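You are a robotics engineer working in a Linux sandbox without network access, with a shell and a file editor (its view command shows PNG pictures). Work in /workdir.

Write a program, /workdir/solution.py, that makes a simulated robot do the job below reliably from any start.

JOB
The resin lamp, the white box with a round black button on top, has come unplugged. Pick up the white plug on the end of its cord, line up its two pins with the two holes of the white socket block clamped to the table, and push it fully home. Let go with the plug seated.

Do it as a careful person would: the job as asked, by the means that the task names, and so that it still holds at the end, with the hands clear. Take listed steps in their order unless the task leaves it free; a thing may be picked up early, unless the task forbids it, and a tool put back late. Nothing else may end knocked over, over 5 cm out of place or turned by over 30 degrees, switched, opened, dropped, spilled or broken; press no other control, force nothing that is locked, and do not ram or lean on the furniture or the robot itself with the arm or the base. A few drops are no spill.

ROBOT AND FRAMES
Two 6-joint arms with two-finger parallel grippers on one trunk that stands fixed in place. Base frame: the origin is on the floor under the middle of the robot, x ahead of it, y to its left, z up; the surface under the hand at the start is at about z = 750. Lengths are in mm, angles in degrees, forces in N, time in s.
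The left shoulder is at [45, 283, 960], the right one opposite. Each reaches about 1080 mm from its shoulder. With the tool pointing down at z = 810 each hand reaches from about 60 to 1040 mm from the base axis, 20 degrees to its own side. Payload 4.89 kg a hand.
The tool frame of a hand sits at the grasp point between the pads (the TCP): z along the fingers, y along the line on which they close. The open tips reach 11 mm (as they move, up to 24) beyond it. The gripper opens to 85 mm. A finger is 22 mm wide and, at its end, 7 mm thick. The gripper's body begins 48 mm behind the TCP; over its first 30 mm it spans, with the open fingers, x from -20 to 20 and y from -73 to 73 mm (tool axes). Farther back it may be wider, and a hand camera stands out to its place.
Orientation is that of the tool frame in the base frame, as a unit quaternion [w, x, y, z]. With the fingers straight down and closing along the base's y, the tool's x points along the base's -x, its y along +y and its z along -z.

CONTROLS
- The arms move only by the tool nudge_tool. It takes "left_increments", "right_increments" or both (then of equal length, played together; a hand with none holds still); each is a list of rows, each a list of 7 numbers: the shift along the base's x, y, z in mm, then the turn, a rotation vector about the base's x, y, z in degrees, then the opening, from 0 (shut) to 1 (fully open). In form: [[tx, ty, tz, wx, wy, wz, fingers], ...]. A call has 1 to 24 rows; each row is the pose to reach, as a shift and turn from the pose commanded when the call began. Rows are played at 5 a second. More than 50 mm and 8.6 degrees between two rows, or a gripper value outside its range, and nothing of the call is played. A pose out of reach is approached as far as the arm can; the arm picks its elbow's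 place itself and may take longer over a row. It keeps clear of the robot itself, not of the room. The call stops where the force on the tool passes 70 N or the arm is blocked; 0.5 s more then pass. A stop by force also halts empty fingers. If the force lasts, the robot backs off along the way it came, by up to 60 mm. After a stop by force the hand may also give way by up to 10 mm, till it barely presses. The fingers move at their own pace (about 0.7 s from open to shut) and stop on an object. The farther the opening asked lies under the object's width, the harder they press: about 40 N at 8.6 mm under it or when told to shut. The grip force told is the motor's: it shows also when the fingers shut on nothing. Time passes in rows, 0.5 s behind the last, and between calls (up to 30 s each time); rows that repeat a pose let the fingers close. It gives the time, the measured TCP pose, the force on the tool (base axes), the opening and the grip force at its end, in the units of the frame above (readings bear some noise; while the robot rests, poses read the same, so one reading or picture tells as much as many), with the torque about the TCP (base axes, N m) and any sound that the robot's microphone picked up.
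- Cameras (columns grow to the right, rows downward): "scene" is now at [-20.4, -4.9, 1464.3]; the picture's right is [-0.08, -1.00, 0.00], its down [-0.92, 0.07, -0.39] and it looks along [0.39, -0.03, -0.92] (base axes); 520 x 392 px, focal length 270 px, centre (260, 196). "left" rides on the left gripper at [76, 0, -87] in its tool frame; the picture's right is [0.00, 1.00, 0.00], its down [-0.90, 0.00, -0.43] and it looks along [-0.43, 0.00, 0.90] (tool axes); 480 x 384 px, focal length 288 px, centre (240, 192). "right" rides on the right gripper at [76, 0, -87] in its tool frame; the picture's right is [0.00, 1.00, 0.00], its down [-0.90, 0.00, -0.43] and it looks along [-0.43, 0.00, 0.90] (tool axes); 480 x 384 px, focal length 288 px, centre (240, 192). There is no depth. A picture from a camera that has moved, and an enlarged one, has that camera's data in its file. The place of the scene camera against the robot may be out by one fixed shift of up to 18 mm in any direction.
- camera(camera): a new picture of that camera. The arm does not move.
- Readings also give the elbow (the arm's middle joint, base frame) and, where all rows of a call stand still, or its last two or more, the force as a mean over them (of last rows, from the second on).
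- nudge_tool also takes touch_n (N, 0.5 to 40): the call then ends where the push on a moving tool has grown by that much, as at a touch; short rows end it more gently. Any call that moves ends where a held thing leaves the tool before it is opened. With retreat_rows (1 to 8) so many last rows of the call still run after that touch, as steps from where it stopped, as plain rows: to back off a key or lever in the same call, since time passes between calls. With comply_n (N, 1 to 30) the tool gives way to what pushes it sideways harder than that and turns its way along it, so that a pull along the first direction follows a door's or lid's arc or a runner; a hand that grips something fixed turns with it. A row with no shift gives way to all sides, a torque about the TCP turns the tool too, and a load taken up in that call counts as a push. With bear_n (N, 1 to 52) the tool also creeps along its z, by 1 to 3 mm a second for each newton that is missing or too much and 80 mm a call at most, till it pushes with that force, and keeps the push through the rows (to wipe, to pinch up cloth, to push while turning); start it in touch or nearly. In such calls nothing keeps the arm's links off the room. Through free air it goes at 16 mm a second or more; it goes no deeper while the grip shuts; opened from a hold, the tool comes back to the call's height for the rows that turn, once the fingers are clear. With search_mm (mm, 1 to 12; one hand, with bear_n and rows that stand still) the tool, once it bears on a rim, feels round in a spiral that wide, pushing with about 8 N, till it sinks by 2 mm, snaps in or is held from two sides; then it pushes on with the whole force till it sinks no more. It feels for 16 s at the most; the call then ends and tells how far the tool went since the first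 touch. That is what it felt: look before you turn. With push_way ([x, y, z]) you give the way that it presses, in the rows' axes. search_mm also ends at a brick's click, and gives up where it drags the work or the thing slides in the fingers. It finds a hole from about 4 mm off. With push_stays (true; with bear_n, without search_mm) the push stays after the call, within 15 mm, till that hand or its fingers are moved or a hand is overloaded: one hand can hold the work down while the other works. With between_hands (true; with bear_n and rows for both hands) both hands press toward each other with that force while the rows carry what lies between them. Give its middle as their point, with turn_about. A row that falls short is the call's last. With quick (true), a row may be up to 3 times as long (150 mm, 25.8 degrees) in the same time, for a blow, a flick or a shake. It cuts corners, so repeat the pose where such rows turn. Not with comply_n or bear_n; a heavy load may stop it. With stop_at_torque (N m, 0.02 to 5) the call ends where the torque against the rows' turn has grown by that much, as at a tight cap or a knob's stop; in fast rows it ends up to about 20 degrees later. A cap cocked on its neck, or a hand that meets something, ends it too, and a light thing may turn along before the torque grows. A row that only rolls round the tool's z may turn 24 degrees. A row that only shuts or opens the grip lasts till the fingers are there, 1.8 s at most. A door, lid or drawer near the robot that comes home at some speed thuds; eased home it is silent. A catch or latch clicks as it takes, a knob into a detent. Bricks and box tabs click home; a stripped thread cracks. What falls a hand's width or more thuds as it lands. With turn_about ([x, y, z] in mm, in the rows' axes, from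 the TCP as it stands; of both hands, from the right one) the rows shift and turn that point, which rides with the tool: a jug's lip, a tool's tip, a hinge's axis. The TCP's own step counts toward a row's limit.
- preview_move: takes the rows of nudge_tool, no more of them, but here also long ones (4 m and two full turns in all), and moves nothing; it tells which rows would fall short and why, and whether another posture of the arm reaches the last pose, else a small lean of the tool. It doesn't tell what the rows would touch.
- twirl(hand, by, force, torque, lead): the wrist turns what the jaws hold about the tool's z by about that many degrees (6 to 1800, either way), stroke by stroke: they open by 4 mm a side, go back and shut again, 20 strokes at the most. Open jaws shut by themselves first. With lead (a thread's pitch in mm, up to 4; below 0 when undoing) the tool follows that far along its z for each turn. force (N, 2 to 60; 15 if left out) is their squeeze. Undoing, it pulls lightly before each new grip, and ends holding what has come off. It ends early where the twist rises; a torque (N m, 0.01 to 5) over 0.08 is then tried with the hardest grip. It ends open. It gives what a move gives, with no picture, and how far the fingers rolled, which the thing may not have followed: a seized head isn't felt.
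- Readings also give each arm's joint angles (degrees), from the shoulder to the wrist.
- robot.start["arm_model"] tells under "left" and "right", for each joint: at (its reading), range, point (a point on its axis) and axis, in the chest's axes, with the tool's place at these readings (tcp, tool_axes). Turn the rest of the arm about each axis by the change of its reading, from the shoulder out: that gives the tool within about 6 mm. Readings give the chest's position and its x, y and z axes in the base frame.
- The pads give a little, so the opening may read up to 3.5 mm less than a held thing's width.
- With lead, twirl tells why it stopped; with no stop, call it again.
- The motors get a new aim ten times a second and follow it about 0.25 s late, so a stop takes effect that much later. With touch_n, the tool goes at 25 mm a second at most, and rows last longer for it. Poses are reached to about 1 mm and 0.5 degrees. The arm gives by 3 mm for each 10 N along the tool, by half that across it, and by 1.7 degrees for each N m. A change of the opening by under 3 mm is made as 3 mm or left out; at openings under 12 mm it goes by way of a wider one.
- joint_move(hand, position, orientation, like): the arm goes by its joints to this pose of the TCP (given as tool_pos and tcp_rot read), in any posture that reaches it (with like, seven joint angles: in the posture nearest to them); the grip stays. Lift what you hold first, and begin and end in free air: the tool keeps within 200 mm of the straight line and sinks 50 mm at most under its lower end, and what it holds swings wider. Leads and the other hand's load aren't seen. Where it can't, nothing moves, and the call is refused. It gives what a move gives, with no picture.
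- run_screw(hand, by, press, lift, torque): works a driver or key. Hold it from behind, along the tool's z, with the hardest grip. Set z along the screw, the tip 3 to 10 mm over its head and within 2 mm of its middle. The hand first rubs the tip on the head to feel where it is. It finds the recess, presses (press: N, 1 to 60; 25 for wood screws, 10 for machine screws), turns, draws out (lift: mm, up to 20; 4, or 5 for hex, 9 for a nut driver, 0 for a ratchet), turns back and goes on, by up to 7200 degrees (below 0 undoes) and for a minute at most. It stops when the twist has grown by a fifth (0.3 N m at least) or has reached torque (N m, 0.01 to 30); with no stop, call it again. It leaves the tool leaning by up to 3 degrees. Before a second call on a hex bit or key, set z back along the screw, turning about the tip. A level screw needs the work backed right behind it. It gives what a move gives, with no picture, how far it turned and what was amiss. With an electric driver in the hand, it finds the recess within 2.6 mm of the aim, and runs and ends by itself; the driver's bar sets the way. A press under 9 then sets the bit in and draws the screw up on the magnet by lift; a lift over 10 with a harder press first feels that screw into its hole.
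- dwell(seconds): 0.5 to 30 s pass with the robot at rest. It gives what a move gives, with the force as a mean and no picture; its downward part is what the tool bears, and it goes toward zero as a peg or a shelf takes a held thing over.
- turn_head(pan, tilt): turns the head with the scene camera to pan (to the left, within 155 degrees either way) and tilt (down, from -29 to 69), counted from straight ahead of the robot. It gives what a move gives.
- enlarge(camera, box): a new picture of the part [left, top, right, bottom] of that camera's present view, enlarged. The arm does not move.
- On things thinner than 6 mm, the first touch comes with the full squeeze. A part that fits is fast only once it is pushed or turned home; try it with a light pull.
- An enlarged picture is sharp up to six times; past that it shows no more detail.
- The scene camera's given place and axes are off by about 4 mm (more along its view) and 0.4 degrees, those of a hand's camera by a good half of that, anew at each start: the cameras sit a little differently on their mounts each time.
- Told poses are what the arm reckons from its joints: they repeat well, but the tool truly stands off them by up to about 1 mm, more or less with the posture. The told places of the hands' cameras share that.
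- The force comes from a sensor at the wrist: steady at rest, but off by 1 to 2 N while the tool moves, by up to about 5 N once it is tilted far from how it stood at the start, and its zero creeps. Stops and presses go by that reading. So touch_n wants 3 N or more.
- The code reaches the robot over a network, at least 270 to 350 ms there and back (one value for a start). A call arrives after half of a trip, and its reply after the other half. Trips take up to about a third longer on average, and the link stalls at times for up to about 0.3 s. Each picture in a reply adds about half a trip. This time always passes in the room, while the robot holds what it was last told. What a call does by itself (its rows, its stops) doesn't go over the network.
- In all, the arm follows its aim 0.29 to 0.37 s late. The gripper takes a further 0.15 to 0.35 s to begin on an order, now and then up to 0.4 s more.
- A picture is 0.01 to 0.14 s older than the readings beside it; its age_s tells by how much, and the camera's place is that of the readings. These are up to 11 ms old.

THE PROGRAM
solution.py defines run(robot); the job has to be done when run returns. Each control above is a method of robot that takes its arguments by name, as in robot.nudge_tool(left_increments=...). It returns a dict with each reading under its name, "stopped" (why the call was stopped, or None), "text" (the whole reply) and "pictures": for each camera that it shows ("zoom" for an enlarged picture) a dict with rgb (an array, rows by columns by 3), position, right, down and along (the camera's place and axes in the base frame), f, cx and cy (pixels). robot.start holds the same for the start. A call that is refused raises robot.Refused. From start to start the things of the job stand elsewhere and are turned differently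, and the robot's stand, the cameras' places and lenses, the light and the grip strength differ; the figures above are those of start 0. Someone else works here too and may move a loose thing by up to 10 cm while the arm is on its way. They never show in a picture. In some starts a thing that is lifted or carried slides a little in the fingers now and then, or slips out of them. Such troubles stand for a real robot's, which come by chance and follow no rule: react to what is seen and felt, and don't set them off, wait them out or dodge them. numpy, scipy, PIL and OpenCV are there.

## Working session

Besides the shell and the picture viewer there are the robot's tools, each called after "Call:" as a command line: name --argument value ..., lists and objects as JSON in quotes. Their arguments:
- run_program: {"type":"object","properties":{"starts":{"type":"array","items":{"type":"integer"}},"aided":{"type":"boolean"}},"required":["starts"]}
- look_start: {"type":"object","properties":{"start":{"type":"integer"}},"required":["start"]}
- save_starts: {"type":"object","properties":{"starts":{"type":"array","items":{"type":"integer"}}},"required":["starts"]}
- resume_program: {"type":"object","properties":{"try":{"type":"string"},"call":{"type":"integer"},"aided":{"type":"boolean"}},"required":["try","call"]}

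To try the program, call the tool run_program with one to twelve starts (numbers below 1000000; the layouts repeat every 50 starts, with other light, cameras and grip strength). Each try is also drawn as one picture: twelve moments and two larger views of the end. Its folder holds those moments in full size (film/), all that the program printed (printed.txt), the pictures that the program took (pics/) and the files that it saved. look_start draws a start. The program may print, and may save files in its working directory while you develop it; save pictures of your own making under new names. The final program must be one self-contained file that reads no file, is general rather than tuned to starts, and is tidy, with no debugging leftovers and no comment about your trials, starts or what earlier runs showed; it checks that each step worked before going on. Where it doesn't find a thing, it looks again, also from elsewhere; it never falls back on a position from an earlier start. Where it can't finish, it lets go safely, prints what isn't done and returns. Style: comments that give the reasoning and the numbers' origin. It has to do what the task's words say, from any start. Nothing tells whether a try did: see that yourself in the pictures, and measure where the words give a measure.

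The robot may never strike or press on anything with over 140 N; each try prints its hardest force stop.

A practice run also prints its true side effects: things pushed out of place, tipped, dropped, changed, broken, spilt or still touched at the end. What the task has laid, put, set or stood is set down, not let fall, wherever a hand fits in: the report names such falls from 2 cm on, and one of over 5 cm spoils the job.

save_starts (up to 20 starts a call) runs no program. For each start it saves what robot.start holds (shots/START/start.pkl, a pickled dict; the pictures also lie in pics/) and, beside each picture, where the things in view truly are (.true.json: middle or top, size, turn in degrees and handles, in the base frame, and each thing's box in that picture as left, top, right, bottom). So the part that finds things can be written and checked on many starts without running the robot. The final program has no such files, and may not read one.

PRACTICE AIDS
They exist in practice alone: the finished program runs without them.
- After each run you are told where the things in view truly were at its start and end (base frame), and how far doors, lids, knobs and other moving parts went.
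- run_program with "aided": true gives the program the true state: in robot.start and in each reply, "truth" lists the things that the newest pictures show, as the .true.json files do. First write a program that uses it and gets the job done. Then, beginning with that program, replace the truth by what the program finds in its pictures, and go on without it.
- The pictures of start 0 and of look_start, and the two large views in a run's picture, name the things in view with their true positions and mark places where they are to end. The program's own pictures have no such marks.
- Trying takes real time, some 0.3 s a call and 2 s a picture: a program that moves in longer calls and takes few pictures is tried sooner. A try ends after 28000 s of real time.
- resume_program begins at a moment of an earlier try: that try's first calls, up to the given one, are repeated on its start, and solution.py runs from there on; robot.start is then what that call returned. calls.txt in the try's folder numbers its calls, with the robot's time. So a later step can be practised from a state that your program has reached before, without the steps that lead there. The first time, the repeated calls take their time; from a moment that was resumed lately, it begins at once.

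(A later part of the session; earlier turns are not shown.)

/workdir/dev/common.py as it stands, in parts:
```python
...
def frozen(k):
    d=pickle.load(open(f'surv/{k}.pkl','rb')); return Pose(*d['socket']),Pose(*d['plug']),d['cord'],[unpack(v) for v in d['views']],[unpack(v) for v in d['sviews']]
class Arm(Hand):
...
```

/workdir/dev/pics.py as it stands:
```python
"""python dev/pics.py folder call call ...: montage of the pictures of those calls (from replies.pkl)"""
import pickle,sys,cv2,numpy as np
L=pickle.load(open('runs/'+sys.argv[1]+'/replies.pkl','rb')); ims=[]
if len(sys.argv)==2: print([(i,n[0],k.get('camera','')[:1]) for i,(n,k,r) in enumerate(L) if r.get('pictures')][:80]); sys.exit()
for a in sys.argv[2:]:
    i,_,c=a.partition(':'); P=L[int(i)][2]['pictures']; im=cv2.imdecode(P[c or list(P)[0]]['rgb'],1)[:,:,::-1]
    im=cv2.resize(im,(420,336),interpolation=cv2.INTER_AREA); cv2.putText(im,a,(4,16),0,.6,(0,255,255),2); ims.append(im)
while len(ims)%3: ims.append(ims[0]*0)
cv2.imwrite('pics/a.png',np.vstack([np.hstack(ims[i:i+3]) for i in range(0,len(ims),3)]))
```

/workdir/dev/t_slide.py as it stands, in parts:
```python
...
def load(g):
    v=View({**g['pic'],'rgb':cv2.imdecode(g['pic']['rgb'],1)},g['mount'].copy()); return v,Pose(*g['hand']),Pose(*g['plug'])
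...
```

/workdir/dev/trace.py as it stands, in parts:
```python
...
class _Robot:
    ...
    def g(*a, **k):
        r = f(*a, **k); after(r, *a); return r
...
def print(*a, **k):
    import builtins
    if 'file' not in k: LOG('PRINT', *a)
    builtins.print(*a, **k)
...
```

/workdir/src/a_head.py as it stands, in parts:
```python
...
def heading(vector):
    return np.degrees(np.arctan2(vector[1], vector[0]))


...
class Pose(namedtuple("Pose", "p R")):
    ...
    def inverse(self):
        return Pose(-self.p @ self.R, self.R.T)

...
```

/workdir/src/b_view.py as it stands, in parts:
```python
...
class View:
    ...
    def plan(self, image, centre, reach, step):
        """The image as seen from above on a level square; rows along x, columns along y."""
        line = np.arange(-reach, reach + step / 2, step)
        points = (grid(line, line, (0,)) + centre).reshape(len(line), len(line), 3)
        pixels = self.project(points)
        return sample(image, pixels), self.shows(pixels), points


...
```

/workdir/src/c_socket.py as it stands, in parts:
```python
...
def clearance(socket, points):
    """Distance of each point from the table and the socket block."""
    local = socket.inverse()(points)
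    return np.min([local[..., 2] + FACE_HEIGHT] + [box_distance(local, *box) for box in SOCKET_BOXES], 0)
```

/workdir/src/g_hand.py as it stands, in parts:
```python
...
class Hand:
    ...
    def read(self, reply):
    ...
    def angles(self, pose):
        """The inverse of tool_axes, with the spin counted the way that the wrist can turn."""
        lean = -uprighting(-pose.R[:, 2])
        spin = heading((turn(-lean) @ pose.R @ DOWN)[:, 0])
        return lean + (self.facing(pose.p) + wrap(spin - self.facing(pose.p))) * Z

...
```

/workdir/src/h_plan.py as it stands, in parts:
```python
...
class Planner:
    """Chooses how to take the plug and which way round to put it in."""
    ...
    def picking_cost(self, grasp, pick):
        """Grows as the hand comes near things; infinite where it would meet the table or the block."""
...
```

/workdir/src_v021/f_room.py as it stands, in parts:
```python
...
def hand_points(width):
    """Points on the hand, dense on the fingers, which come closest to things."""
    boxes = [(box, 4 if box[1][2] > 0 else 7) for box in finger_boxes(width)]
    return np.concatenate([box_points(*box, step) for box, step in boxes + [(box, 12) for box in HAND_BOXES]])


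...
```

Call:
run_program --starts '[119,169,105,126,104,110,113,129,118,124]'

```text
start 119: the program ran to its end; ended at 138 s after 74 calls; force stops 0; side effects: none; picture: runs/023_start119/film.png
truly, at the start (base frame, mm): resin lamp plug middle [498.0, 34.0, 767.0], turned 120.0 degrees; socket middle [305.0, 110.0, 782.0], turned 90.0 degrees; clay roller crank middle [634.0, 243.0, 874.0], turned to 0.0 degrees (shut 0.0, open 360.0); back roller middle [606.0, 195.0, 855.0], turned to 0.0 degrees (shut 0.0, open 360.0); resin lamp button middle [440.0, -90.0, 843.0], slid to -0.0 (shut 0.0, open 2.0); resin lamp middle [405.0, -140.0, 795.0], turned 90.0 degrees; resin pot lid middle [528.0, -259.0, 779.0], turned 90.0 degrees; resin lamp drawer middle [442.0, -140.0, 774.0], slid to 0.0 (shut 0.0, open 100.0); resin pot middle [528.0, -259.0, 765.0], turned 90.0 degrees; rinsing cup middle [675.0, -222.0, 788.0], turned 90.0 degrees; green paint pot lid middle [551.0, -319.0, 779.0], turned 90.0 degrees; green paint pot middle [551.0, -319.0, 765.0], turned 90.0 degrees; yellow clay ball middle [634.0, -300.0, 763.0]; sponge middle [615.0, 15.0, 766.0]; blue paint pot lid middle [522.0, -388.0, 779.0], turned 90.0 degrees; banding wheel plate middle [385.0, -365.0, 800.0], turned to -0.0 degrees (shut 0.0, open 360.0)
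truly, at the end (base frame, mm): resin lamp plug middle [305.0, 110.0, 796.0], turned -90.0 degrees; socket middle [305.0, 110.0, 782.0], turned 90.0 degrees; resin lamp cord middle [309.0, 35.0, 792.0]; paint brush middle [376.0, -535.0, 837.0], turned 90.0 degrees; paint brush middle [334.0, -550.0, 838.0], turned 91.0 degrees; paint brush middle [341.0, -506.0, 837.0], turned 90.0 degrees; back roller middle [606.0, 195.0, 855.0], turned to 0.0 degrees (shut 0.0, open 360.0); ball modelling tool middle [537.0, -634.0, 825.0], turned 116.0 degrees; resin lamp middle [405.0, -140.0, 795.0], turned 90.0 degrees; brush cup middle [350.0, -530.0, 795.0], turned 90.0 degrees; clay roller crank middle [634.0, 243.0, 874.0], turned to 0.0 degrees (shut 0.0, open 360.0); glass tool jar middle [540.0, -639.0, 809.0], turned 111.0 degrees; resin lamp drawer middle [442.0, -140.0, 774.0], slid to 0.0 (shut 0.0, open 100.0); sponge middle [615.0, 15.0, 766.0]; yellow paint pot lid middle [535.0, -500.0, 779.0], turned 90.0 degrees; short white cord middle [417.0, -705.0, 751.0]
truly, parts that move: clay roller crank turns from 0 (shut) to 360 (open) degrees: 0 at the start, 0 to 0 on the way, 0 at the end; back roller turns from 0 (shut) to 360 (open) degrees: 0 at the start, 0 to 0 on the way, 0 at the end; resin lamp button slides from 0 (shut) to 2 (open) mm: -0 at the start, -0 to -0 on the way, -0 at the end; resin lamp drawer slides from 0 (shut) to 100 (open) mm: 0 at the start, 0 to 0 on the way, 0 at the end; banding wheel plate turns from 0 (shut) to 360 (open) degrees: -0 at the start, -0 to -0 on the way, -0 at the end
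The plug is home.

start 169: the program ran to its end; ended at 317 s after 182 calls; force stops 0; side effects: none; picture: runs/023_start169/film.png
truly, at the start (base frame, mm): resin lamp plug middle [498.0, 34.0, 767.0], turned 120.0 degrees; socket middle [305.0, 110.0, 782.0], turned 90.0 degrees; clay roller crank middle [634.0, 243.0, 874.0], turned to 0.0 degrees (shut 0.0, open 360.0); back roller middle [606.0, 195.0, 855.0], turned to 0.0 degrees (shut 0.0, open 360.0); resin lamp button middle [440.0, -90.0, 843.0], slid to -0.0 (shut 0.0, open 2.0); resin lamp middle [405.0, -140.0, 795.0], turned 90.0 degrees; resin pot lid middle [528.0, -259.0, 779.0], turned 90.0 degrees; resin lamp drawer middle [442.0, -140.0, 774.0], slid to 0.0 (shut 0.0, open 100.0); rinsing cup middle [675.0, -222.0, 788.0], turned 90.0 degrees; resin pot middle [528.0, -259.0, 765.0], turned 90.0 degrees; green paint pot lid middle [551.0, -319.0, 779.0], turned 90.0 degrees; green paint pot middle [551.0, -319.0, 765.0], turned 90.0 degrees; sponge middle [615.0, 15.0, 766.0]; yellow clay ball middle [634.0, -300.0, 763.0]; blue paint pot lid middle [522.0, -388.0, 779.0], turned 90.0 degrees; banding wheel plate middle [385.0, -365.0, 800.0], turned to -0.0 degrees (shut 0.0, open 360.0)
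truly, at the end (base frame, mm): resin lamp plug middle [305.0, 110.0, 796.0], turned -90.0 degrees; socket middle [305.0, 110.0, 782.0], turned 90.0 degrees; resin lamp cord middle [303.0, 32.0, 796.0]; paint brush middle [376.0, -535.0, 837.0], turned 90.0 degrees; paint brush middle [334.0, -550.0, 838.0], turned 91.0 degrees; paint brush middle [341.0, -506.0, 837.0], turned 90.0 degrees; ball modelling tool middle [537.0, -634.0, 825.0], turned 116.0 degrees; cone modelling tool middle [547.0, -627.0, 826.0], turned 129.0 degrees; brush cup middle [350.0, -530.0, 795.0], turned 90.0 degrees; resin lamp middle [405.0, -140.0, 795.0], turned 90.0 degrees; glass tool jar middle [540.0, -639.0, 809.0], turned 111.0 degrees; resin lamp drawer middle [442.0, -140.0, 774.0], slid to 0.0 (shut 0.0, open 100.0); yellow paint pot lid middle [535.0, -500.0, 779.0], turned 90.0 degrees; short white cord middle [417.0, -705.0, 751.0]; small paint pot lid middle [454.0, -729.0, 760.0], turned 90.0 degrees; white cord middle [405.0, -717.0, 751.0]
truly, parts that move: clay roller crank turns from 0 (shut) to 360 (open) degrees: 0 at the start, 0 to 0 on the way, 0 at the end; back roller turns from 0 (shut) to 360 (open) degrees: 0 at the start, 0 to 0 on the way, 0 at the end; resin lamp button slides from 0 (shut) to 2 (open) mm: -0 at the start, -0 to -0 on the way, -0 at the end; resin lamp drawer slides from 0 (shut) to 100 (open) mm: 0 at the start, 0 to 0 on the way, 0 at the end; banding wheel plate turns from 0 (shut) to 360 (open) degrees: -0 at the start, -0 to -0 on the way, -0 at the end
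Starting over: the fingers met something on the way to the plug.
Starting over: the fingers met something on the way to the plug.
The plug is home.

start 105: the program ran to its end; ended at 141 s after 78 calls; force stops 0; side effects: none; picture: runs/023_start105/film.png
truly, at the start (base frame, mm): resin lamp plug middle [358.0, 28.0, 768.0], turned -91.0 degrees; socket middle [305.0, 110.0, 782.0], turned 90.0 degrees; resin lamp button middle [440.0, -90.0, 843.0], slid to -0.0 (shut 0.0, open 2.0); resin lamp middle [405.0, -140.0, 795.0], turned 90.0 degrees; clay roller crank middle [634.0, 243.0, 874.0], turned to 0.0 degrees (shut 0.0, open 360.0); resin lamp drawer middle [442.0, -140.0, 774.0], slid to 0.0 (shut 0.0, open 100.0); resin pot lid middle [528.0, -259.0, 779.0], turned 90.0 degrees; sponge middle [615.0, 15.0, 766.0]; rinsing cup middle [675.0, -222.0, 788.0], turned 90.0 degrees; resin pot middle [528.0, -259.0, 765.0], turned 90.0 degrees; back roller middle [606.0, 195.0, 855.0], turned to 0.0 degrees (shut 0.0, open 360.0); green paint pot lid middle [551.0, -319.0, 779.0], turned 90.0 degrees; yellow clay ball middle [634.0, -300.0, 763.0]; green paint pot middle [551.0, -319.0, 765.0], turned 90.0 degrees; pink polymer clay slab middle [740.0, 20.0, 754.0], turned 96.0 degrees; resin lamp cord middle [313.0, -3.0, 779.0]
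truly, at the end (base frame, mm): resin lamp plug middle [305.0, 110.0, 796.0], turned 90.0 degrees; socket middle [305.0, 110.0, 782.0], turned 90.0 degrees; resin lamp cord middle [366.0, 26.0, 822.0]; paint brush middle [376.0, -535.0, 837.0], turned 90.0 degrees; paint brush middle [334.0, -550.0, 838.0], turned 91.0 degrees; resin lamp button middle [440.0, -90.0, 843.0], slid to -0.0 (shut 0.0, open 2.0); paint brush middle [341.0, -506.0, 837.0], turned 90.0 degrees; ball modelling tool middle [537.0, -634.0, 825.0], turned 116.0 degrees; cone modelling tool middle [547.0, -627.0, 826.0], turned 129.0 degrees; resin lamp middle [405.0, -140.0, 795.0], turned 90.0 degrees; brush cup middle [350.0, -530.0, 795.0], turned 90.0 degrees; glass tool jar middle [540.0, -639.0, 809.0], turned 111.0 degrees; yellow paint pot lid middle [535.0, -500.0, 779.0], turned 90.0 degrees; short white cord middle [417.0, -705.0, 751.0]; small paint pot lid middle [454.0, -729.0, 760.0], turned 90.0 degrees; white cord middle [405.0, -717.0, 751.0]
truly, parts that move: resin lamp button slides from 0 (shut) to 2 (open) mm: -0 at the start, -0 to -0 on the way, -0 at the end; clay roller crank turns from 0 (shut) to 360 (open) degrees: 0 at the start, 0 to 0 on the way, 0 at the end; resin lamp drawer slides from 0 (shut) to 100 (open) mm: 0 at the start, 0 to 0 on the way, 0 at the end; back roller turns from 0 (shut) to 360 (open) degrees: 0 at the start, 0 to 0 on the way, 0 at the end; banding wheel plate turns from 0 (shut) to 360 (open) degrees: -0 at the start, -0 to -0 on the way, -0 at the end
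The plug is home.

start 126: the program ran to its end; ended at 139 s after 73 calls; force stops 0; side effects: none; picture: runs/023_start126/film.png
truly, at the start (base frame, mm): resin lamp plug middle [322.0, 142.0, 771.0], turned 48.0 degrees; socket middle [305.0, 60.0, 782.0], turned 90.0 degrees; resin lamp button middle [440.0, -140.0, 843.0], slid to -0.0 (shut 0.0, open 2.0); clay roller crank middle [634.0, 193.0, 874.0], turned to 0.0 degrees (shut 0.0, open 360.0); back roller middle [606.0, 145.0, 855.0], turned to 0.0 degrees (shut 0.0, open 360.0); resin lamp middle [405.0, -190.0, 795.0], turned 90.0 degrees; resin lamp cord middle [350.0, 7.0, 763.0]; sponge middle [615.0, -35.0, 766.0]; resin lamp drawer middle [442.0, -190.0, 774.0], slid to 0.0 (shut 0.0, open 100.0); resin pot lid middle [528.0, -309.0, 779.0], turned 90.0 degrees; pink polymer clay slab middle [740.0, -30.0, 754.0], turned 96.0 degrees; resin pot middle [528.0, -309.0, 765.0], turned 90.0 degrees; rinsing cup middle [675.0, -272.0, 788.0], turned 90.0 degrees
truly, at the end (base frame, mm): resin lamp plug middle [305.0, 60.0, 796.0], turned 90.0 degrees; socket middle [305.0, 60.0, 782.0], turned 90.0 degrees; resin lamp cord middle [350.0, -2.0, 768.0]; paint brush middle [376.0, -585.0, 837.0], turned 90.0 degrees; paint brush middle [334.0, -600.0, 838.0], turned 91.0 degrees; paint brush middle [341.0, -556.0, 837.0], turned 90.0 degrees; resin lamp button middle [440.0, -140.0, 843.0], slid to -0.0 (shut 0.0, open 2.0); brush cup middle [350.0, -580.0, 795.0], turned 90.0 degrees; ball modelling tool middle [537.0, -684.0, 825.0], turned 116.0 degrees; resin lamp middle [405.0, -190.0, 795.0], turned 90.0 degrees; glass tool jar middle [540.0, -689.0, 809.0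], turned 111.0 degrees; yellow paint pot lid middle [535.0, -550.0, 779.0], turned 90.0 degrees; banding wheel plate middle [385.0, -415.0, 800.0], turned to -0.0 degrees (shut 0.0, open 360.0); yellow paint pot middle [535.0, -550.0, 765.0], turned 90.0 degrees; resin lamp drawer middle [442.0, -190.0, 774.0], slid to 0.0 (shut 0.0, open 100.0); red paint pot lid middle [562.0, -492.0, 779.0], turned 90.0 degrees
truly, parts that move: resin lamp button slides from 0 (shut) to 2 (open) mm: -0 at the start, -0 to -0 on the way, -0 at the end; clay roller crank turns from 0 (shut) to 360 (open) degrees: 0 at the start, 0 to 0 on the way, 0 at the end; back roller turns from 0 (shut) to 360 (open) degrees: 0 at the start, 0 to 0 on the way, 0 at the end; resin lamp drawer slides from 0 (shut) to 100 (open) mm: 0 at the start, 0 to 0 on the way, 0 at the end; banding wheel plate turns from 0 (shut) to 360 (open) degrees: -0 at the start, -0 to -0 on the way, -0 at the end
The plug is home.

start 104: the program ran to its end; ended at 147 s after 82 calls; force stops 0; side effects: none; picture: runs/023_start104/film.png
truly, at the start (base frame, mm): resin lamp plug middle [418.0, 38.0, 772.0], turned 172.0 degrees; socket middle [355.0, 110.0, 782.0], turned 90.0 degrees; resin lamp button middle [490.0, -90.0, 843.0], slid to -0.0 (shut 0.0, open 2.0); resin lamp middle [455.0, -140.0, 795.0], turned 90.0 degrees; sponge middle [665.0, 15.0, 766.0]; back roller middle [656.0, 195.0, 855.0], turned to 0.0 degrees (shut 0.0, open 360.0); resin lamp drawer middle [492.0, -140.0, 774.0], slid to 0.0 (shut 0.0, open 100.0); resin lamp cord middle [403.0, 43.0, 765.0]; clay roller crank middle [684.0, 243.0, 874.0], turned to 0.0 degrees (shut 0.0, open 360.0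); resin pot lid middle [578.0, -259.0, 779.0], turned 90.0 degrees; pink polymer clay slab middle [790.0, 20.0, 754.0], turned 96.0 degrees; rinsing cup middle [725.0, -222.0, 788.0], turned 90.0 degrees; resin pot middle [578.0, -259.0, 765.0], turned 90.0 degrees; green paint pot lid middle [601.0, -319.0, 779.0], turned 90.0 degrees; green paint pot middle [601.0, -319.0, 765.0], turned 90.0 degrees; yellow clay ball middle [684.0, -300.0, 763.0]
truly, at the end (base frame, mm): resin lamp plug middle [355.0, 110.0, 796.0], turned 90.0 degrees; socket middle [355.0, 110.0, 782.0], turned 90.0 degrees; resin lamp cord middle [400.0, 46.0, 769.0]; paint brush middle [384.0, -550.0, 838.0], turned 91.0 degrees; paint brush middle [426.0, -535.0, 837.0], turned 90.0 degrees; paint brush middle [391.0, -506.0, 837.0], turned 90.0 degrees; resin lamp button middle [490.0, -90.0, 843.0], slid to -0.0 (shut 0.0, open 2.0); brush cup middle [400.0, -530.0, 795.0], turned 90.0 degrees; resin lamp middle [455.0, -140.0, 795.0], turned 90.0 degrees; ball modelling tool middle [587.0, -634.0, 825.0], turned 116.0 degrees; resin lamp drawer middle [492.0, -140.0, 774.0], slid to 0.0 (shut 0.0, open 100.0); glass tool jar middle [590.0, -639.0, 809.0], turned 111.0 degrees; magenta clay pendant middle [381.0, -705.0, 755.0], turned 108.0 degrees; toothpick middle [345.0, -685.0, 751.0], turned 88.0 degrees; short white cord middle [467.0, -705.0, 751.0]; scoop modelling tool middle [336.0, -718.0, 754.0], turned 86.0 degrees
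truly, parts that move: resin lamp button slides from 0 (shut) to 2 (open) mm: -0 at the start, -0 to -0 on the way, -0 at the end; back roller turns from 0 (shut) to 360 (open) degrees: 0 at the start, 0 to 0 on the way, 0 at the end; resin lamp drawer slides from 0 (shut) to 100 (open) mm: 0 at the start, 0 to 0 on the way, 0 at the end; clay roller crank turns from 0 (shut) to 360 (open) degrees: 0 at the start, 0 to 0 on the way, 0 at the end; banding wheel plate turns from 0 (shut) to 360 (open) degrees: -0 at the start, -0 to -0 on the way, -0 at the end
The plug is home.

start 110: the program ran to its end; ended at 141 s after 78 calls; force stops 0; side effects: none; picture: runs/023_start110/film.png
truly, at the start (base frame, mm): resin lamp plug middle [533.0, 42.0, 771.0], turned -165.0 degrees; socket middle [305.0, 60.0, 782.0], turned 90.0 degrees; resin lamp button middle [440.0, -140.0, 843.0], slid to -0.0 (shut 0.0, open 2.0); clay roller crank middle [634.0, 193.0, 874.0], turned to 0.0 degrees (shut 0.0, open 360.0); resin lamp middle [405.0, -190.0, 795.0], turned 90.0 degrees; back roller middle [606.0, 145.0, 855.0], turned to 0.0 degrees (shut 0.0, open 360.0); resin lamp drawer middle [442.0, -190.0, 774.0], slid to 0.0 (shut 0.0, open 100.0); resin pot lid middle [528.0, -309.0, 779.0], turned 90.0 degrees; resin pot middle [528.0, -309.0, 765.0], turned 90.0 degrees; rinsing cup middle [675.0, -272.0, 788.0], turned 90.0 degrees; green paint pot lid middle [551.0, -369.0, 779.0], turned 90.0 degrees; green paint pot middle [551.0, -369.0, 765.0], turned 90.0 degrees; sponge middle [615.0, -35.0, 766.0]; yellow clay ball middle [634.0, -350.0, 763.0]; banding wheel plate middle [385.0, -415.0, 800.0], turned to -0.0 degrees (shut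 0.0, open 360.0); blue paint pot lid middle [522.0, -438.0, 779.0], turned 90.0 degrees
truly, at the end (base frame, mm): resin lamp plug middle [305.0, 60.0, 796.0], turned 90.0 degrees; socket middle [305.0, 60.0, 782.0], turned 90.0 degrees; resin lamp cord middle [389.0, 7.0, 769.0]; paint brush middle [376.0, -585.0, 837.0], turned 90.0 degrees; paint brush middle [334.0, -600.0, 838.0], turned 91.0 degrees; paint brush middle [341.0, -556.0, 837.0], turned 90.0 degrees; brush cup middle [350.0, -580.0, 795.0], turned 90.0 degrees; ball modelling tool middle [537.0, -684.0, 825.0], turned 116.0 degrees; resin lamp button middle [444.0, -139.0, 843.0], slid to -0.0 (shut 0.0, open 2.0); back roller middle [606.0, 145.0, 855.0], turned to 0.0 degrees (shut 0.0, open 360.0); glass tool jar middle [540.0, -689.0, 809.0], turned 111.0 degrees; yellow paint pot lid middle [535.0, -550.0, 779.0], turned 90.0 degrees; banding wheel plate middle [385.0, -415.0, 800.0], turned to -0.0 degrees (shut 0.0, open 360.0); resin lamp middle [407.0, -188.0, 795.0], turned 88.0 degrees; yellow paint pot middle [535.0, -550.0, 765.0], turned 90.0 degrees; clay roller crank middle [634.0, 193.0, 874.0], turned to 0.0 degrees (shut 0.0, open 360.0)
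truly, parts that move: resin lamp button slides from 0 (shut) to 2 (open) mm: -0 at the start, -0 to -0 on the way, -0 at the end; clay roller crank turns from 0 (shut) to 360 (open) degrees: 0 at the start, 0 to 0 on the way, 0 at the end; back roller turns from 0 (shut) to 360 (open) degrees: 0 at the start, 0 to 0 on the way, 0 at the end; resin lamp drawer slides from 0 (shut) to 100 (open) mm: 0 at the start, 0 to 0 on the way, 0 at the end; banding wheel plate turns from 0 (shut) to 360 (open) degrees: -0 at the start, -0 to -0 on the way, -0 at the end
The plug is home.

start 113: the program ran to its end; ended at 132 s after 70 calls; force stops 0; side effects: none; picture: runs/023_start113/film.png
truly, at the start (base frame, mm): resin lamp plug middle [325.0, 65.0, 771.0], turned 17.0 degrees; socket middle [255.0, 60.0, 782.0], turned 90.0 degrees; clay roller crank middle [584.0, 193.0, 874.0], turned to 0.0 degrees (shut 0.0, open 360.0); sponge middle [565.0, -35.0, 766.0]; back roller middle [556.0, 145.0, 855.0], turned to 0.0 degrees (shut 0.0, open 360.0); rinsing cup middle [625.0, -272.0, 788.0], turned 90.0 degrees; resin lamp middle [355.0, -190.0, 795.0], turned 90.0 degrees; resin lamp drawer middle [392.0, -190.0, 774.0], slid to 0.0 (shut 0.0, open 100.0); pink polymer clay slab middle [690.0, -30.0, 754.0], turned 96.0 degrees; resin pot lid middle [478.0, -309.0, 779.0], turned 90.0 degrees; resin pot middle [478.0, -309.0, 765.0], turned 90.0 degrees; yellow clay ball middle [584.0, -350.0, 763.0]; green paint pot lid middle [501.0, -369.0, 779.0], turned 90.0 degrees; resin lamp cord middle [307.0, -11.0, 761.0]; green paint pot middle [501.0, -369.0, 765.0], turned 90.0 degrees; clay disc middle [689.0, -321.0, 754.0], turned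 90.0 degrees
truly, at the end (base frame, mm): resin lamp plug middle [255.0, 60.0, 796.0], turned 90.0 degrees; socket middle [255.0, 60.0, 782.0], turned 90.0 degrees; resin lamp cord middle [299.0, 0.0, 768.0]; paint brush middle [326.0, -585.0, 837.0], turned 90.0 degrees; paint brush middle [284.0, -600.0, 838.0], turned 91.0 degrees; paint brush middle [291.0, -556.0, 837.0], turned 90.0 degrees; resin lamp button middle [390.0, -140.0, 843.0], slid to -0.0 (shut 0.0, open 2.0); ball modelling tool middle [487.0, -684.0, 825.0], turned 116.0 degrees; glass tool jar middle [490.0, -689.0, 809.0], turned 111.0 degrees; brush cup middle [300.0, -580.0, 795.0], turned 90.0 degrees; yellow paint pot lid middle [485.0, -550.0, 779.0], turned 90.0 degrees; resin lamp middle [355.0, -190.0, 795.0], turned 90.0 degrees; back roller middle [556.0, 145.0, 855.0], turned to 0.0 degrees (shut 0.0, open 360.0); yellow paint pot middle [485.0, -550.0, 765.0], turned 90.0 degrees; red paint pot lid middle [512.0, -492.0, 779.0], turned 90.0 degrees; banding wheel plate middle [335.0, -415.0, 800.0], turned to -0.0 degrees (shut 0.0, open 360.0)
truly, parts that move: clay roller crank turns from 0 (shut) to 360 (open) degrees: 0 at the start, 0 to 0 on the way, 0 at the end; back roller turns from 0 (shut) to 360 (open) degrees: 0 at the start, 0 to 0 on the way, 0 at the end; resin lamp drawer slides from 0 (shut) to 100 (open) mm: 0 at the start, 0 to 0 on the way, 0 at the end; banding wheel plate turns from 0 (shut) to 360 (open) degrees: -0 at the start, -0 to -0 on the way, -0 at the end; resin lamp button slides from 0 (shut) to 2 (open) mm: -0 at the start, -0 to -0 on the way, -0 at the end
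The plug is home.

start 129: the program ran to its end; ended at 141 s after 72 calls; force stops 0; side effects: none; picture: runs/023_start129/film.png
truly, at the start (base frame, mm): resin lamp plug middle [523.0, -123.0, 771.0], turned -13.0 degrees; socket middle [305.0, 60.0, 782.0], turned 90.0 degrees; clay roller crank middle [634.0, 193.0, 874.0], turned to 0.0 degrees (shut 0.0, open 360.0); back roller middle [606.0, 145.0, 855.0], turned to 0.0 degrees (shut 0.0, open 360.0); resin pot lid middle [528.0, -309.0, 779.0], turned 90.0 degrees; rinsing cup middle [675.0, -272.0, 788.0], turned 90.0 degrees; green paint pot lid middle [551.0, -369.0, 779.0], turned 90.0 degrees; resin lamp middle [405.0, -190.0, 795.0], turned 90.0 degrees; resin lamp drawer middle [442.0, -190.0, 774.0], slid to 0.0 (shut 0.0, open 100.0); yellow clay ball middle [634.0, -350.0, 763.0]; green paint pot middle [551.0, -369.0, 765.0], turned 90.0 degrees; blue paint pot lid middle [522.0, -438.0, 779.0], turned 90.0 degrees; resin lamp cord middle [462.0, -91.0, 766.0]; clay disc middle [739.0, -321.0, 754.0], turned 90.0 degrees; blue paint pot middle [522.0, -438.0, 765.0], turned 90.0 degrees; sponge middle [615.0, -35.0, 766.0]
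truly, at the end (base frame, mm): resin lamp plug middle [305.0, 60.0, 796.0], turned 90.0 degrees; socket middle [305.0, 60.0, 782.0], turned 90.0 degrees; resin lamp cord middle [366.0, 2.0, 775.0]; paint brush middle [376.0, -585.0, 837.0], turned 90.0 degrees; paint brush middle [334.0, -600.0, 838.0], turned 91.0 degrees; paint brush middle [341.0, -556.0, 837.0], turned 90.0 degrees; resin lamp button middle [440.0, -140.0, 843.0], slid to -0.0 (shut 0.0, open 2.0); brush cup middle [350.0, -580.0, 795.0], turned 90.0 degrees; ball modelling tool middle [537.0, -684.0, 825.0], turned 116.0 degrees; back roller middle [606.0, 145.0, 855.0], turned to 0.0 degrees (shut 0.0, open 360.0); glass tool jar middle [540.0, -689.0, 809.0], turned 111.0 degrees; resin lamp middle [405.0, -190.0, 795.0], turned 90.0 degrees; yellow paint pot lid middle [535.0, -550.0, 779.0], turned 90.0 degrees; banding wheel plate middle [385.0, -415.0, 800.0], turned to -0.0 degrees (shut 0.0, open 360.0); yellow paint pot middle [535.0, -550.0, 765.0], turned 90.0 degrees; clay roller crank middle [634.0, 193.0, 874.0], turned to 0.0 degrees (shut 0.0, open 360.0)
truly, parts that move: clay roller crank turns from 0 (shut) to 360 (open) degrees: 0 at the start, 0 to 0 on the way, 0 at the end; back roller turns from 0 (shut) to 360 (open) degrees: 0 at the start, 0 to 0 on the way, 0 at the end; resin lamp drawer slides from 0 (shut) to 100 (open) mm: 0 at the start, 0 to 0 on the way, 0 at the end; banding wheel plate turns from 0 (shut) to 360 (open) degrees: -0 at the start, -0 to -0 on the way, -0 at the end; resin lamp button slides from 0 (shut) to 2 (open) mm: -0 at the start, -0 to -0 on the way, -0 at the end
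The plug is home.

start 118: the program ran to its end; ended at 161 s after 84 calls; force stops 0; side effects: none; picture: runs/023_start118/film.png
truly, at the start (base frame, mm): resin lamp plug middle [338.0, 174.0, 771.0], turned -100.0 degrees; socket middle [255.0, 110.0, 782.0], turned 90.0 degrees; resin lamp button middle [390.0, -90.0, 843.0], slid to -0.0 (shut 0.0, open 2.0); back roller middle [556.0, 195.0, 855.0], turned to 0.0 degrees (shut 0.0, open 360.0); sponge middle [565.0, 15.0, 766.0]; clay roller crank middle [584.0, 243.0, 874.0], turned to 0.0 degrees (shut 0.0, open 360.0); pink polymer clay slab middle [690.0, 20.0, 754.0], turned 96.0 degrees; resin lamp middle [355.0, -140.0, 795.0], turned 90.0 degrees; rinsing cup middle [625.0, -222.0, 788.0], turned 90.0 degrees; resin lamp drawer middle [392.0, -140.0, 774.0], slid to 0.0 (shut 0.0, open 100.0); resin pot lid middle [478.0, -259.0, 779.0], turned 90.0 degrees; resin pot middle [478.0, -259.0, 765.0], turned 90.0 degrees; resin lamp cord middle [291.0, 76.0, 784.0]; yellow clay ball middle [584.0, -300.0, 763.0]; green paint pot lid middle [501.0, -319.0, 779.0], turned 90.0 degrees; clay disc middle [690.0, -270.0, 754.0], turned 90.0 degrees
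truly, at the end (base frame, mm): resin lamp plug middle [255.0, 110.0, 796.0], turned 90.0 degrees; socket middle [255.0, 110.0, 782.0], turned 90.0 degrees; resin lamp cord middle [346.0, 54.0, 799.0]; resin lamp button middle [390.0, -90.0, 843.0], slid to -0.0 (shut 0.0, open 2.0); paint brush middle [326.0, -534.0, 837.0], turned 90.0 degrees; ball modelling tool middle [488.0, -634.0, 825.0], turned 116.0 degrees; cone modelling tool middle [497.0, -627.0, 826.0], turned 129.0 degrees; paint brush middle [284.0, -549.0, 838.0], turned 91.0 degrees; paint brush middle [291.0, -506.0, 837.0], turned 90.0 degrees; resin lamp middle [355.0, -140.0, 795.0], turned 90.0 degrees; glass tool jar middle [490.0, -639.0, 809.0], turned 111.0 degrees; brush cup middle [300.0, -530.0, 795.0], turned 90.0 degrees; yellow paint pot lid middle [485.0, -500.0, 779.0], turned 90.0 degrees; small paint pot lid middle [405.0, -728.0, 760.0], turned 90.0 degrees; yellow paint pot middle [485.0, -500.0, 765.0], turned 90.0 degrees; short white cord middle [368.0, -705.0, 751.0]
truly, parts that move: resin lamp button slides from 0 (shut) to 2 (open) mm: -0 at the start, -0 to -0 on the way, -0 at the end; back roller turns from 0 (shut) to 360 (open) degrees: 0 at the start, 0 to 0 on the way, 0 at the end; clay roller crank turns from 0 (shut) to 360 (open) degrees: 0 at the start, 0 to 0 on the way, 0 at the end; resin lamp drawer slides from 0 (shut) to 100 (open) mm: 0 at the start, 0 to 0 on the way, 0 at the end; banding wheel plate turns from 0 (shut) to 360 (open) degrees: -0 at the start, -0 to -0 on the way, -0 at the end
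The plug is home.

start 124: the program ran to its end; ended at 156 s after 74 calls; force stops 0; side effects: none; picture: runs/023_start124/film.png
truly, at the start (base frame, mm): resin lamp plug middle [489.0, -165.0, 770.0], turned -34.0 degrees; socket middle [255.0, 60.0, 782.0], turned 90.0 degrees; clay roller crank middle [584.0, 193.0, 874.0], turned to 0.0 degrees (shut 0.0, open 360.0); back roller middle [556.0, 145.0, 855.0], turned to 0.0 degrees (shut 0.0, open 360.0); resin pot lid middle [478.0, -309.0, 779.0], turned 90.0 degrees; green paint pot lid middle [501.0, -369.0, 779.0], turned 90.0 degrees; rinsing cup middle [625.0, -272.0, 788.0], turned 90.0 degrees; yellow clay ball middle [584.0, -350.0, 763.0]; green paint pot middle [501.0, -369.0, 765.0], turned 90.0 degrees; blue paint pot lid middle [472.0, -438.0, 779.0], turned 90.0 degrees; sponge middle [565.0, -35.0, 766.0]; blue paint pot middle [472.0, -438.0, 765.0], turned 90.0 degrees; red paint pot lid middle [512.0, -492.0, 779.0], turned 90.0 degrees; clay disc middle [690.0, -320.0, 754.0], turned 90.0 degrees; resin lamp middle [355.0, -190.0, 795.0], turned 90.0 degrees; banding wheel plate middle [335.0, -415.0, 800.0], turned to -0.0 degrees (shut 0.0, open 360.0)
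truly, at the end (base frame, mm): resin lamp plug middle [255.0, 60.0, 796.0], turned 90.0 degrees; socket middle [255.0, 60.0, 782.0], turned 90.0 degrees; resin lamp cord middle [311.0, -1.0, 783.0]; paint brush middle [326.0, -584.0, 837.0], turned 90.0 degrees; paint brush middle [284.0, -599.0, 838.0], turned 91.0 degrees; paint brush middle [291.0, -556.0, 837.0], turned 90.0 degrees; ball modelling tool middle [488.0, -684.0, 825.0], turned 116.0 degrees; resin lamp button middle [390.0, -140.0, 843.0], slid to -0.0 (shut 0.0, open 2.0); glass tool jar middle [490.0, -689.0, 809.0], turned 111.0 degrees; brush cup middle [300.0, -580.0, 795.0], turned 90.0 degrees; yellow paint pot lid middle [485.0, -550.0, 779.0], turned 90.0 degrees; back roller middle [556.0, 145.0, 855.0], turned to 0.0 degrees (shut 0.0, open 360.0); resin lamp middle [355.0, -190.0, 795.0], turned 90.0 degrees; yellow paint pot middle [485.0, -550.0, 765.0], turned 90.0 degrees; red paint pot lid middle [512.0, -492.0, 779.0], turned 90.0 degrees; banding wheel plate middle [335.0, -415.0, 800.0], turned to -0.0 degrees (shut 0.0, open 360.0)
truly, parts that move: clay roller crank turns from 0 (shut) to 360 (open) degrees: 0 at the start, 0 to 0 on the way, 0 at the end; back roller turns from 0 (shut) to 360 (open) degrees: 0 at the start, 0 to 0 on the way, 0 at the end; banding wheel plate turns from 0 (shut) to 360 (open) degrees: -0 at the start, -0 to -0 on the way, -0 at the end; resin lamp drawer slides from 0 (shut) to 100 (open) mm: 0 at the start, 0 to 0 on the way, 0 at the end; resin lamp button slides from 0 (shut) to 2 (open) mm: -0 at the start, -0 to -0 on the way, -0 at the end
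The plug is home.
```

```bash
cd /workdir; grep -c "leant\|blocked" runs/023_*/trace.txt | grep -v ":0"; for s in 169 119; do grep "plan \|touch_n': 6} \[[45].* w 58\|PRINT\|fit plug" runs/023_start$s/trace.txt | sed 's/stopped in row \([0-9]*\).*/STOP\1/; s/ T \[[^]]*\]//' | cut -c1-150 | head -16; done; python - <<'EOF'
import pickle
L=pickle.load(open('runs/023_start169/replies.pkl','rb'))
print([i for i,(n,k,r) in enumerate(L[:90]) if n=='enlarge'])
EOF
```

```text
  56.4 plan caught False 318 bulge -186 w 36.0 58.0 cost 13.0 30.1 tips [ 0.   4.  -5.2] pick [  -5.     9.3 -150.7] place [ 0.1 30.  -0.1] cord 180 T
  69.2   fit plug_outlines 0.98 [0.9 0.3 0.2] 
  72.9   fit plug_outlines 0.99 [1.3 0.5 0.4] 
  74.7   fit plug_outlines 0.98 [1.1 0.6 0.3] 
  76.6 PRINT Starting over: the fingers met something on the way to the plug.
 114.8 plan caught False 318 bulge -186 w 36.0 58.0 cost 6.0 32.0 tips [ 0.  -3.  -5.2] pick [  -5.3    9.3 -150.5] place [ 0.1 30.  -0.1] cord 180 Tr
 128.4   fit plug_outlines 0.98 [1.  0.7 0.2] 
 131.4   fit plug_outlines 0.98 [1.1 0.8 0.5] 
 133.2 PRINT Starting over: the fingers met something on the way to the plug.
 172.1 plan caught False 318 bulge -186 w 36.0 58.0 cost 10.0 0.0 tips [ 0.  -4.6 -3.9] pick [   4.6   -7.7 -150.7] place [ 21.2  36.  -30.6] cord 149
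 184.9   fit plug_outlines 0.98 [0.  0.3 0.6] 
 242.7 plan caught False 318 bulge -129 w 36.0 58.0 cost 0.0 0.0 tips [ 0.  0. -6.] pick [-40.   -0.5 -89. ] place [-0.   0.  -0.1] cord 180 True
 258.4   fit plug_outlines 0.93 [-0.2  1.8 -0.3] 
 303.8 PRINT The plug is home.
  60.0 plan caught False 318 bulge -186 w 36.0 58.0 cost 13.0 25.4 tips [ 0.   4.  -5.2] pick [  -4.5    8.5 -150.4] place [-0.1 30.   0.2] cord -180 
  73.8   fit plug_outlines 0.97 [0.6 0.6 0.7] 
  77.9   fit plug_outlines 0.96 [0.8 1.1 0.6] 
 124.8 PRINT The plug is home.
[3, 6, 9, 12, 15, 19, 22, 27, 32, 37, 42, 44, 46, 55, 58, 63, 68, 73, 78, 80, 89]
```

```bash
cd /workdir && grep "#4[1357] \|#7[79] \|#81 " runs/023_start169/trace.txt | sed 's/stopped in row \([0-9]*\).*/STOP\1/' | cut -c1-150; grep "#4[1357] " runs/023_start119/trace.txt | sed 's/stopped in row \([0-9]*\).*/STOP\1/' | cut -c1-150; python dev/pics.py 023_start169 42 46 80; cat > dev/t_one.py <<'EOF'
exec(open('dev/common.py').read())
S,plug,cord,views,sv=frozen(19); P=Planner(Arm(),S,plug,views,sv); p=P.plan([])
c=p.pick.inverse()(P.cord); print(np.c_[c,P.cord[:,2]][12:34:2].round().tolist())
EOF
python dev/t_one.py
```

```text
  69.2   #41 l 8 {'touch_n': 6.0} [509.9, 40.9, 854.6] F [0.1, 0.0, 0.8] T [0.03, -0.03, 0.01] w 58.3 0.2  
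  72.9   #43 l 7 {'touch_n': 6.0} [502.1, 37.4, 808.0] F [0.0, -0.2, 0.3] T [0.03, -0.04, -0.02] w 58.3 0.1 STOP6
  74.7   #45 l 3 {'touch_n': 6.0} [502.4, 36.4, 805.3] F [0.7, -0.5, 0.1] T [0.05, 0.07, -0.09] w 58.3 0.2 STOP3
  76.6   #47 l 2 {'touch_n': 6.0} [502.2, 35.7, 802.0] F [0.0, 0.1, 0.1] T [-0.02, -0.03, 0.0] w 58.3 0.1 STOP2
 128.4   #77 l 8 {'touch_n': 6.0} [514.1, 44.2, 849.8] F [0.2, 0.0, 1.1] T [0.03, 0.0, 0.01] w 58.3 0.1  
 131.4   #79 l 7 {'touch_n': 6.0} [510.0, 41.0, 818.9] F [-1.3, -0.2, 2.7] T [0.17, -0.31, 0.04] w 58.3 0.1 STOP5
 133.2   #81 l 4 {'touch_n': 6.0} [510.5, 41.1, 818.9] F [-0.8, -0.1, 2.1] T [0.09, -0.19, 0.03] w 58.3 0.0 STOP2
  73.8   #41 l 8 {'touch_n': 6.0} [511.7, 39.7, 854.9] F [0.1, -0.2, 1.1] T [0.04, -0.01, 0.0] w 58.5 0.0  
  77.9   #43 l 7 {'touch_n': 6.0} [503.3, 35.6, 801.0] F [0.5, -0.7, 0.6] T [0.1, 0.06, -0.03] w 58.5 0.0 STOP7
  79.9   #45 l 2 {'touch_n': 6.0} [502.5, 36.3, 796.0] F [0.0, -2.0, 1.5] T [0.24, -0.05, -0.14] w 58.5 0.1  
[[52.0, -36.0, 22.0, 759.0], [42.0, -43.0, 22.0, 761.0], [32.0, -50.0, 22.0, 762.0], [22.0, -56.0, 23.0, 764.0], [11.0, -59.0, 26.0, 763.0], [-1.0, -60.0, 29.0, 762.0], [-12.0, -60.0, 32.0, 761.0], [-24.0, -61.0, 35.0, 760.0], [-35.0, -58.0, 38.0, 759.0], [-46.0, -55.0, 41.0, 758.0], [-57.0, -51.0, 43.0, 758.0]]
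```

View /workdir/pics/a.png

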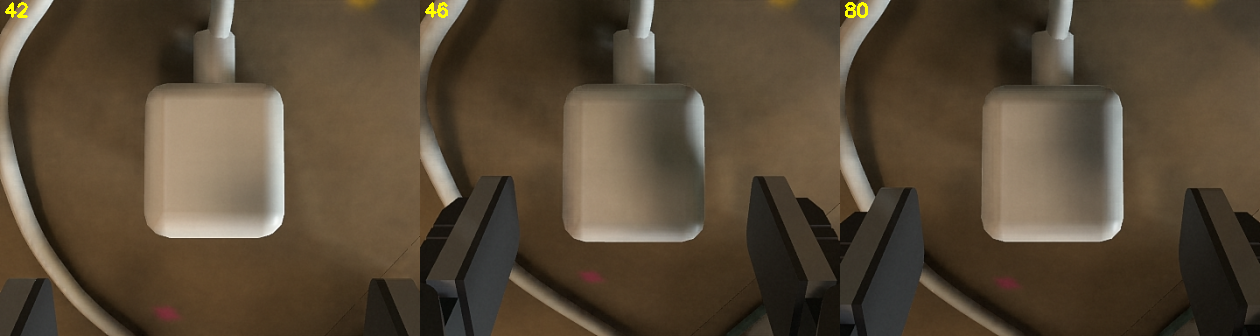

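```bash
cd /workdir; cat > dev/t_near.py <<'EOF'
exec(open('dev/common.py').read())
for k in sys.argv[1:]:
    S,plug,cord,views,sv=frozen(k); P=Planner(Arm(),S,plug,views,sv); p=P.plan([]); g=p.grasp
    L=np.concatenate([hand_points(g.width),hand_points(g.opening)]); d=P.room.clearance(p.pick(L)); hi=L[:,2]<-55
    print(k,'C' if P.caught else 'F',p.seat,g.width,g.opening,'cost',round(g.cost),round(P.picking_cost(g,p.pick)),'pick',P.hand.angles(p.pick).round(),'cord',round(heading(-p.goal.R[:,1])),'fing',d[~hi].min().round(),'body',d[hi].min().round(),L[hi][d[hi].argmin()].round() if d[hi].min()<25 else '')
EOF
python dev/t_near.py $(ls surv | grep '^[0-9]' | sed 's/.pkl//' | sort -n)
```

```text
0 C True 36.0 58.0 cost 0 0 pick [  1.   0. -33.] cord 0 fing 24.0 body 60.0 
2 F True 40.0 62.0 cost 8 0 pick [   2.    0. -135.] cord 0 fing 24.0 body 38.0 
3 F True 36.0 58.0 cost 0 0 pick [   5.   -1. -107.] cord 0 fing 24.0 body 36.0 
4 C True 40.0 54.0 cost 16 0 pick [  6. -31.  -3.] cord 0 fing 15.0 body 18.0 [  0. -72. -62.]
5 F True 40.0 48.0 cost 24 19 pick [-17. -33. -96.] cord 0 fing 8.0 body 18.0 [ -56.  -15. -100.]
6 F True 36.0 58.0 cost 0 0 pick [  -1.    0. -203.] cord 0 fing 24.0 body 57.0 
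7 F True 36.0 58.0 cost 0 0 pick [ 15.  11. -49.] cord 0 fing 20.0 body 24.0 [-18. -72. -69.]
8 C True 40.0 62.0 cost 8 0 pick [ 2. -2. -9.] cord 0 fing 18.0 body 32.0 
9 F True 40.0 62.0 cost 8 0 pick [-1. -1.  2.] cord -1 fing 24.0 body 30.0 
10 F True 40.0 62.0 cost 12 0 pick [   5.  -14. -165.] cord 0 fing 24.0 body 14.0 [ 96. -13. -76.]
11 F True 40.0 62.0 cost 8 0 pick [  -2.    1. -187.] cord 0 fing 24.0 body 24.0 [ 96.  13. -76.]
12 C True 36.0 58.0 cost 7 0 pick [  2.  -2. -13.] cord 0 fing 24.0 body 45.0 
13 C True 40.0 62.0 cost 8 0 pick [  -3.   -1. -163.] cord 0 fing 16.0 body 60.0 
14 C True 40.0 62.0 cost 8 0 pick [ 2.  0. -2.] cord 0 fing 24.0 body 49.0 
18 F True 40.0 62.0 cost 8 3 pick [   2.   -0. -100.] cord 0 fing 24.0 body 11.0 [ -42.  -42. -120.]
19 F True 36.0 58.0 cost 6 24 pick [  -5.    9. -151.] cord -180 fing 16.0 body 6.0 [  96.  -13. -112.]
24 F True 40.0 62.0 cost 8 0 pick [-18.  12. -34.] cord 0 fing 12.0 body 36.0 
26 C True 40.0 62.0 cost 8 0 pick [   3.   -2. -132.] cord 0 fing 24.0 body 60.0 
```

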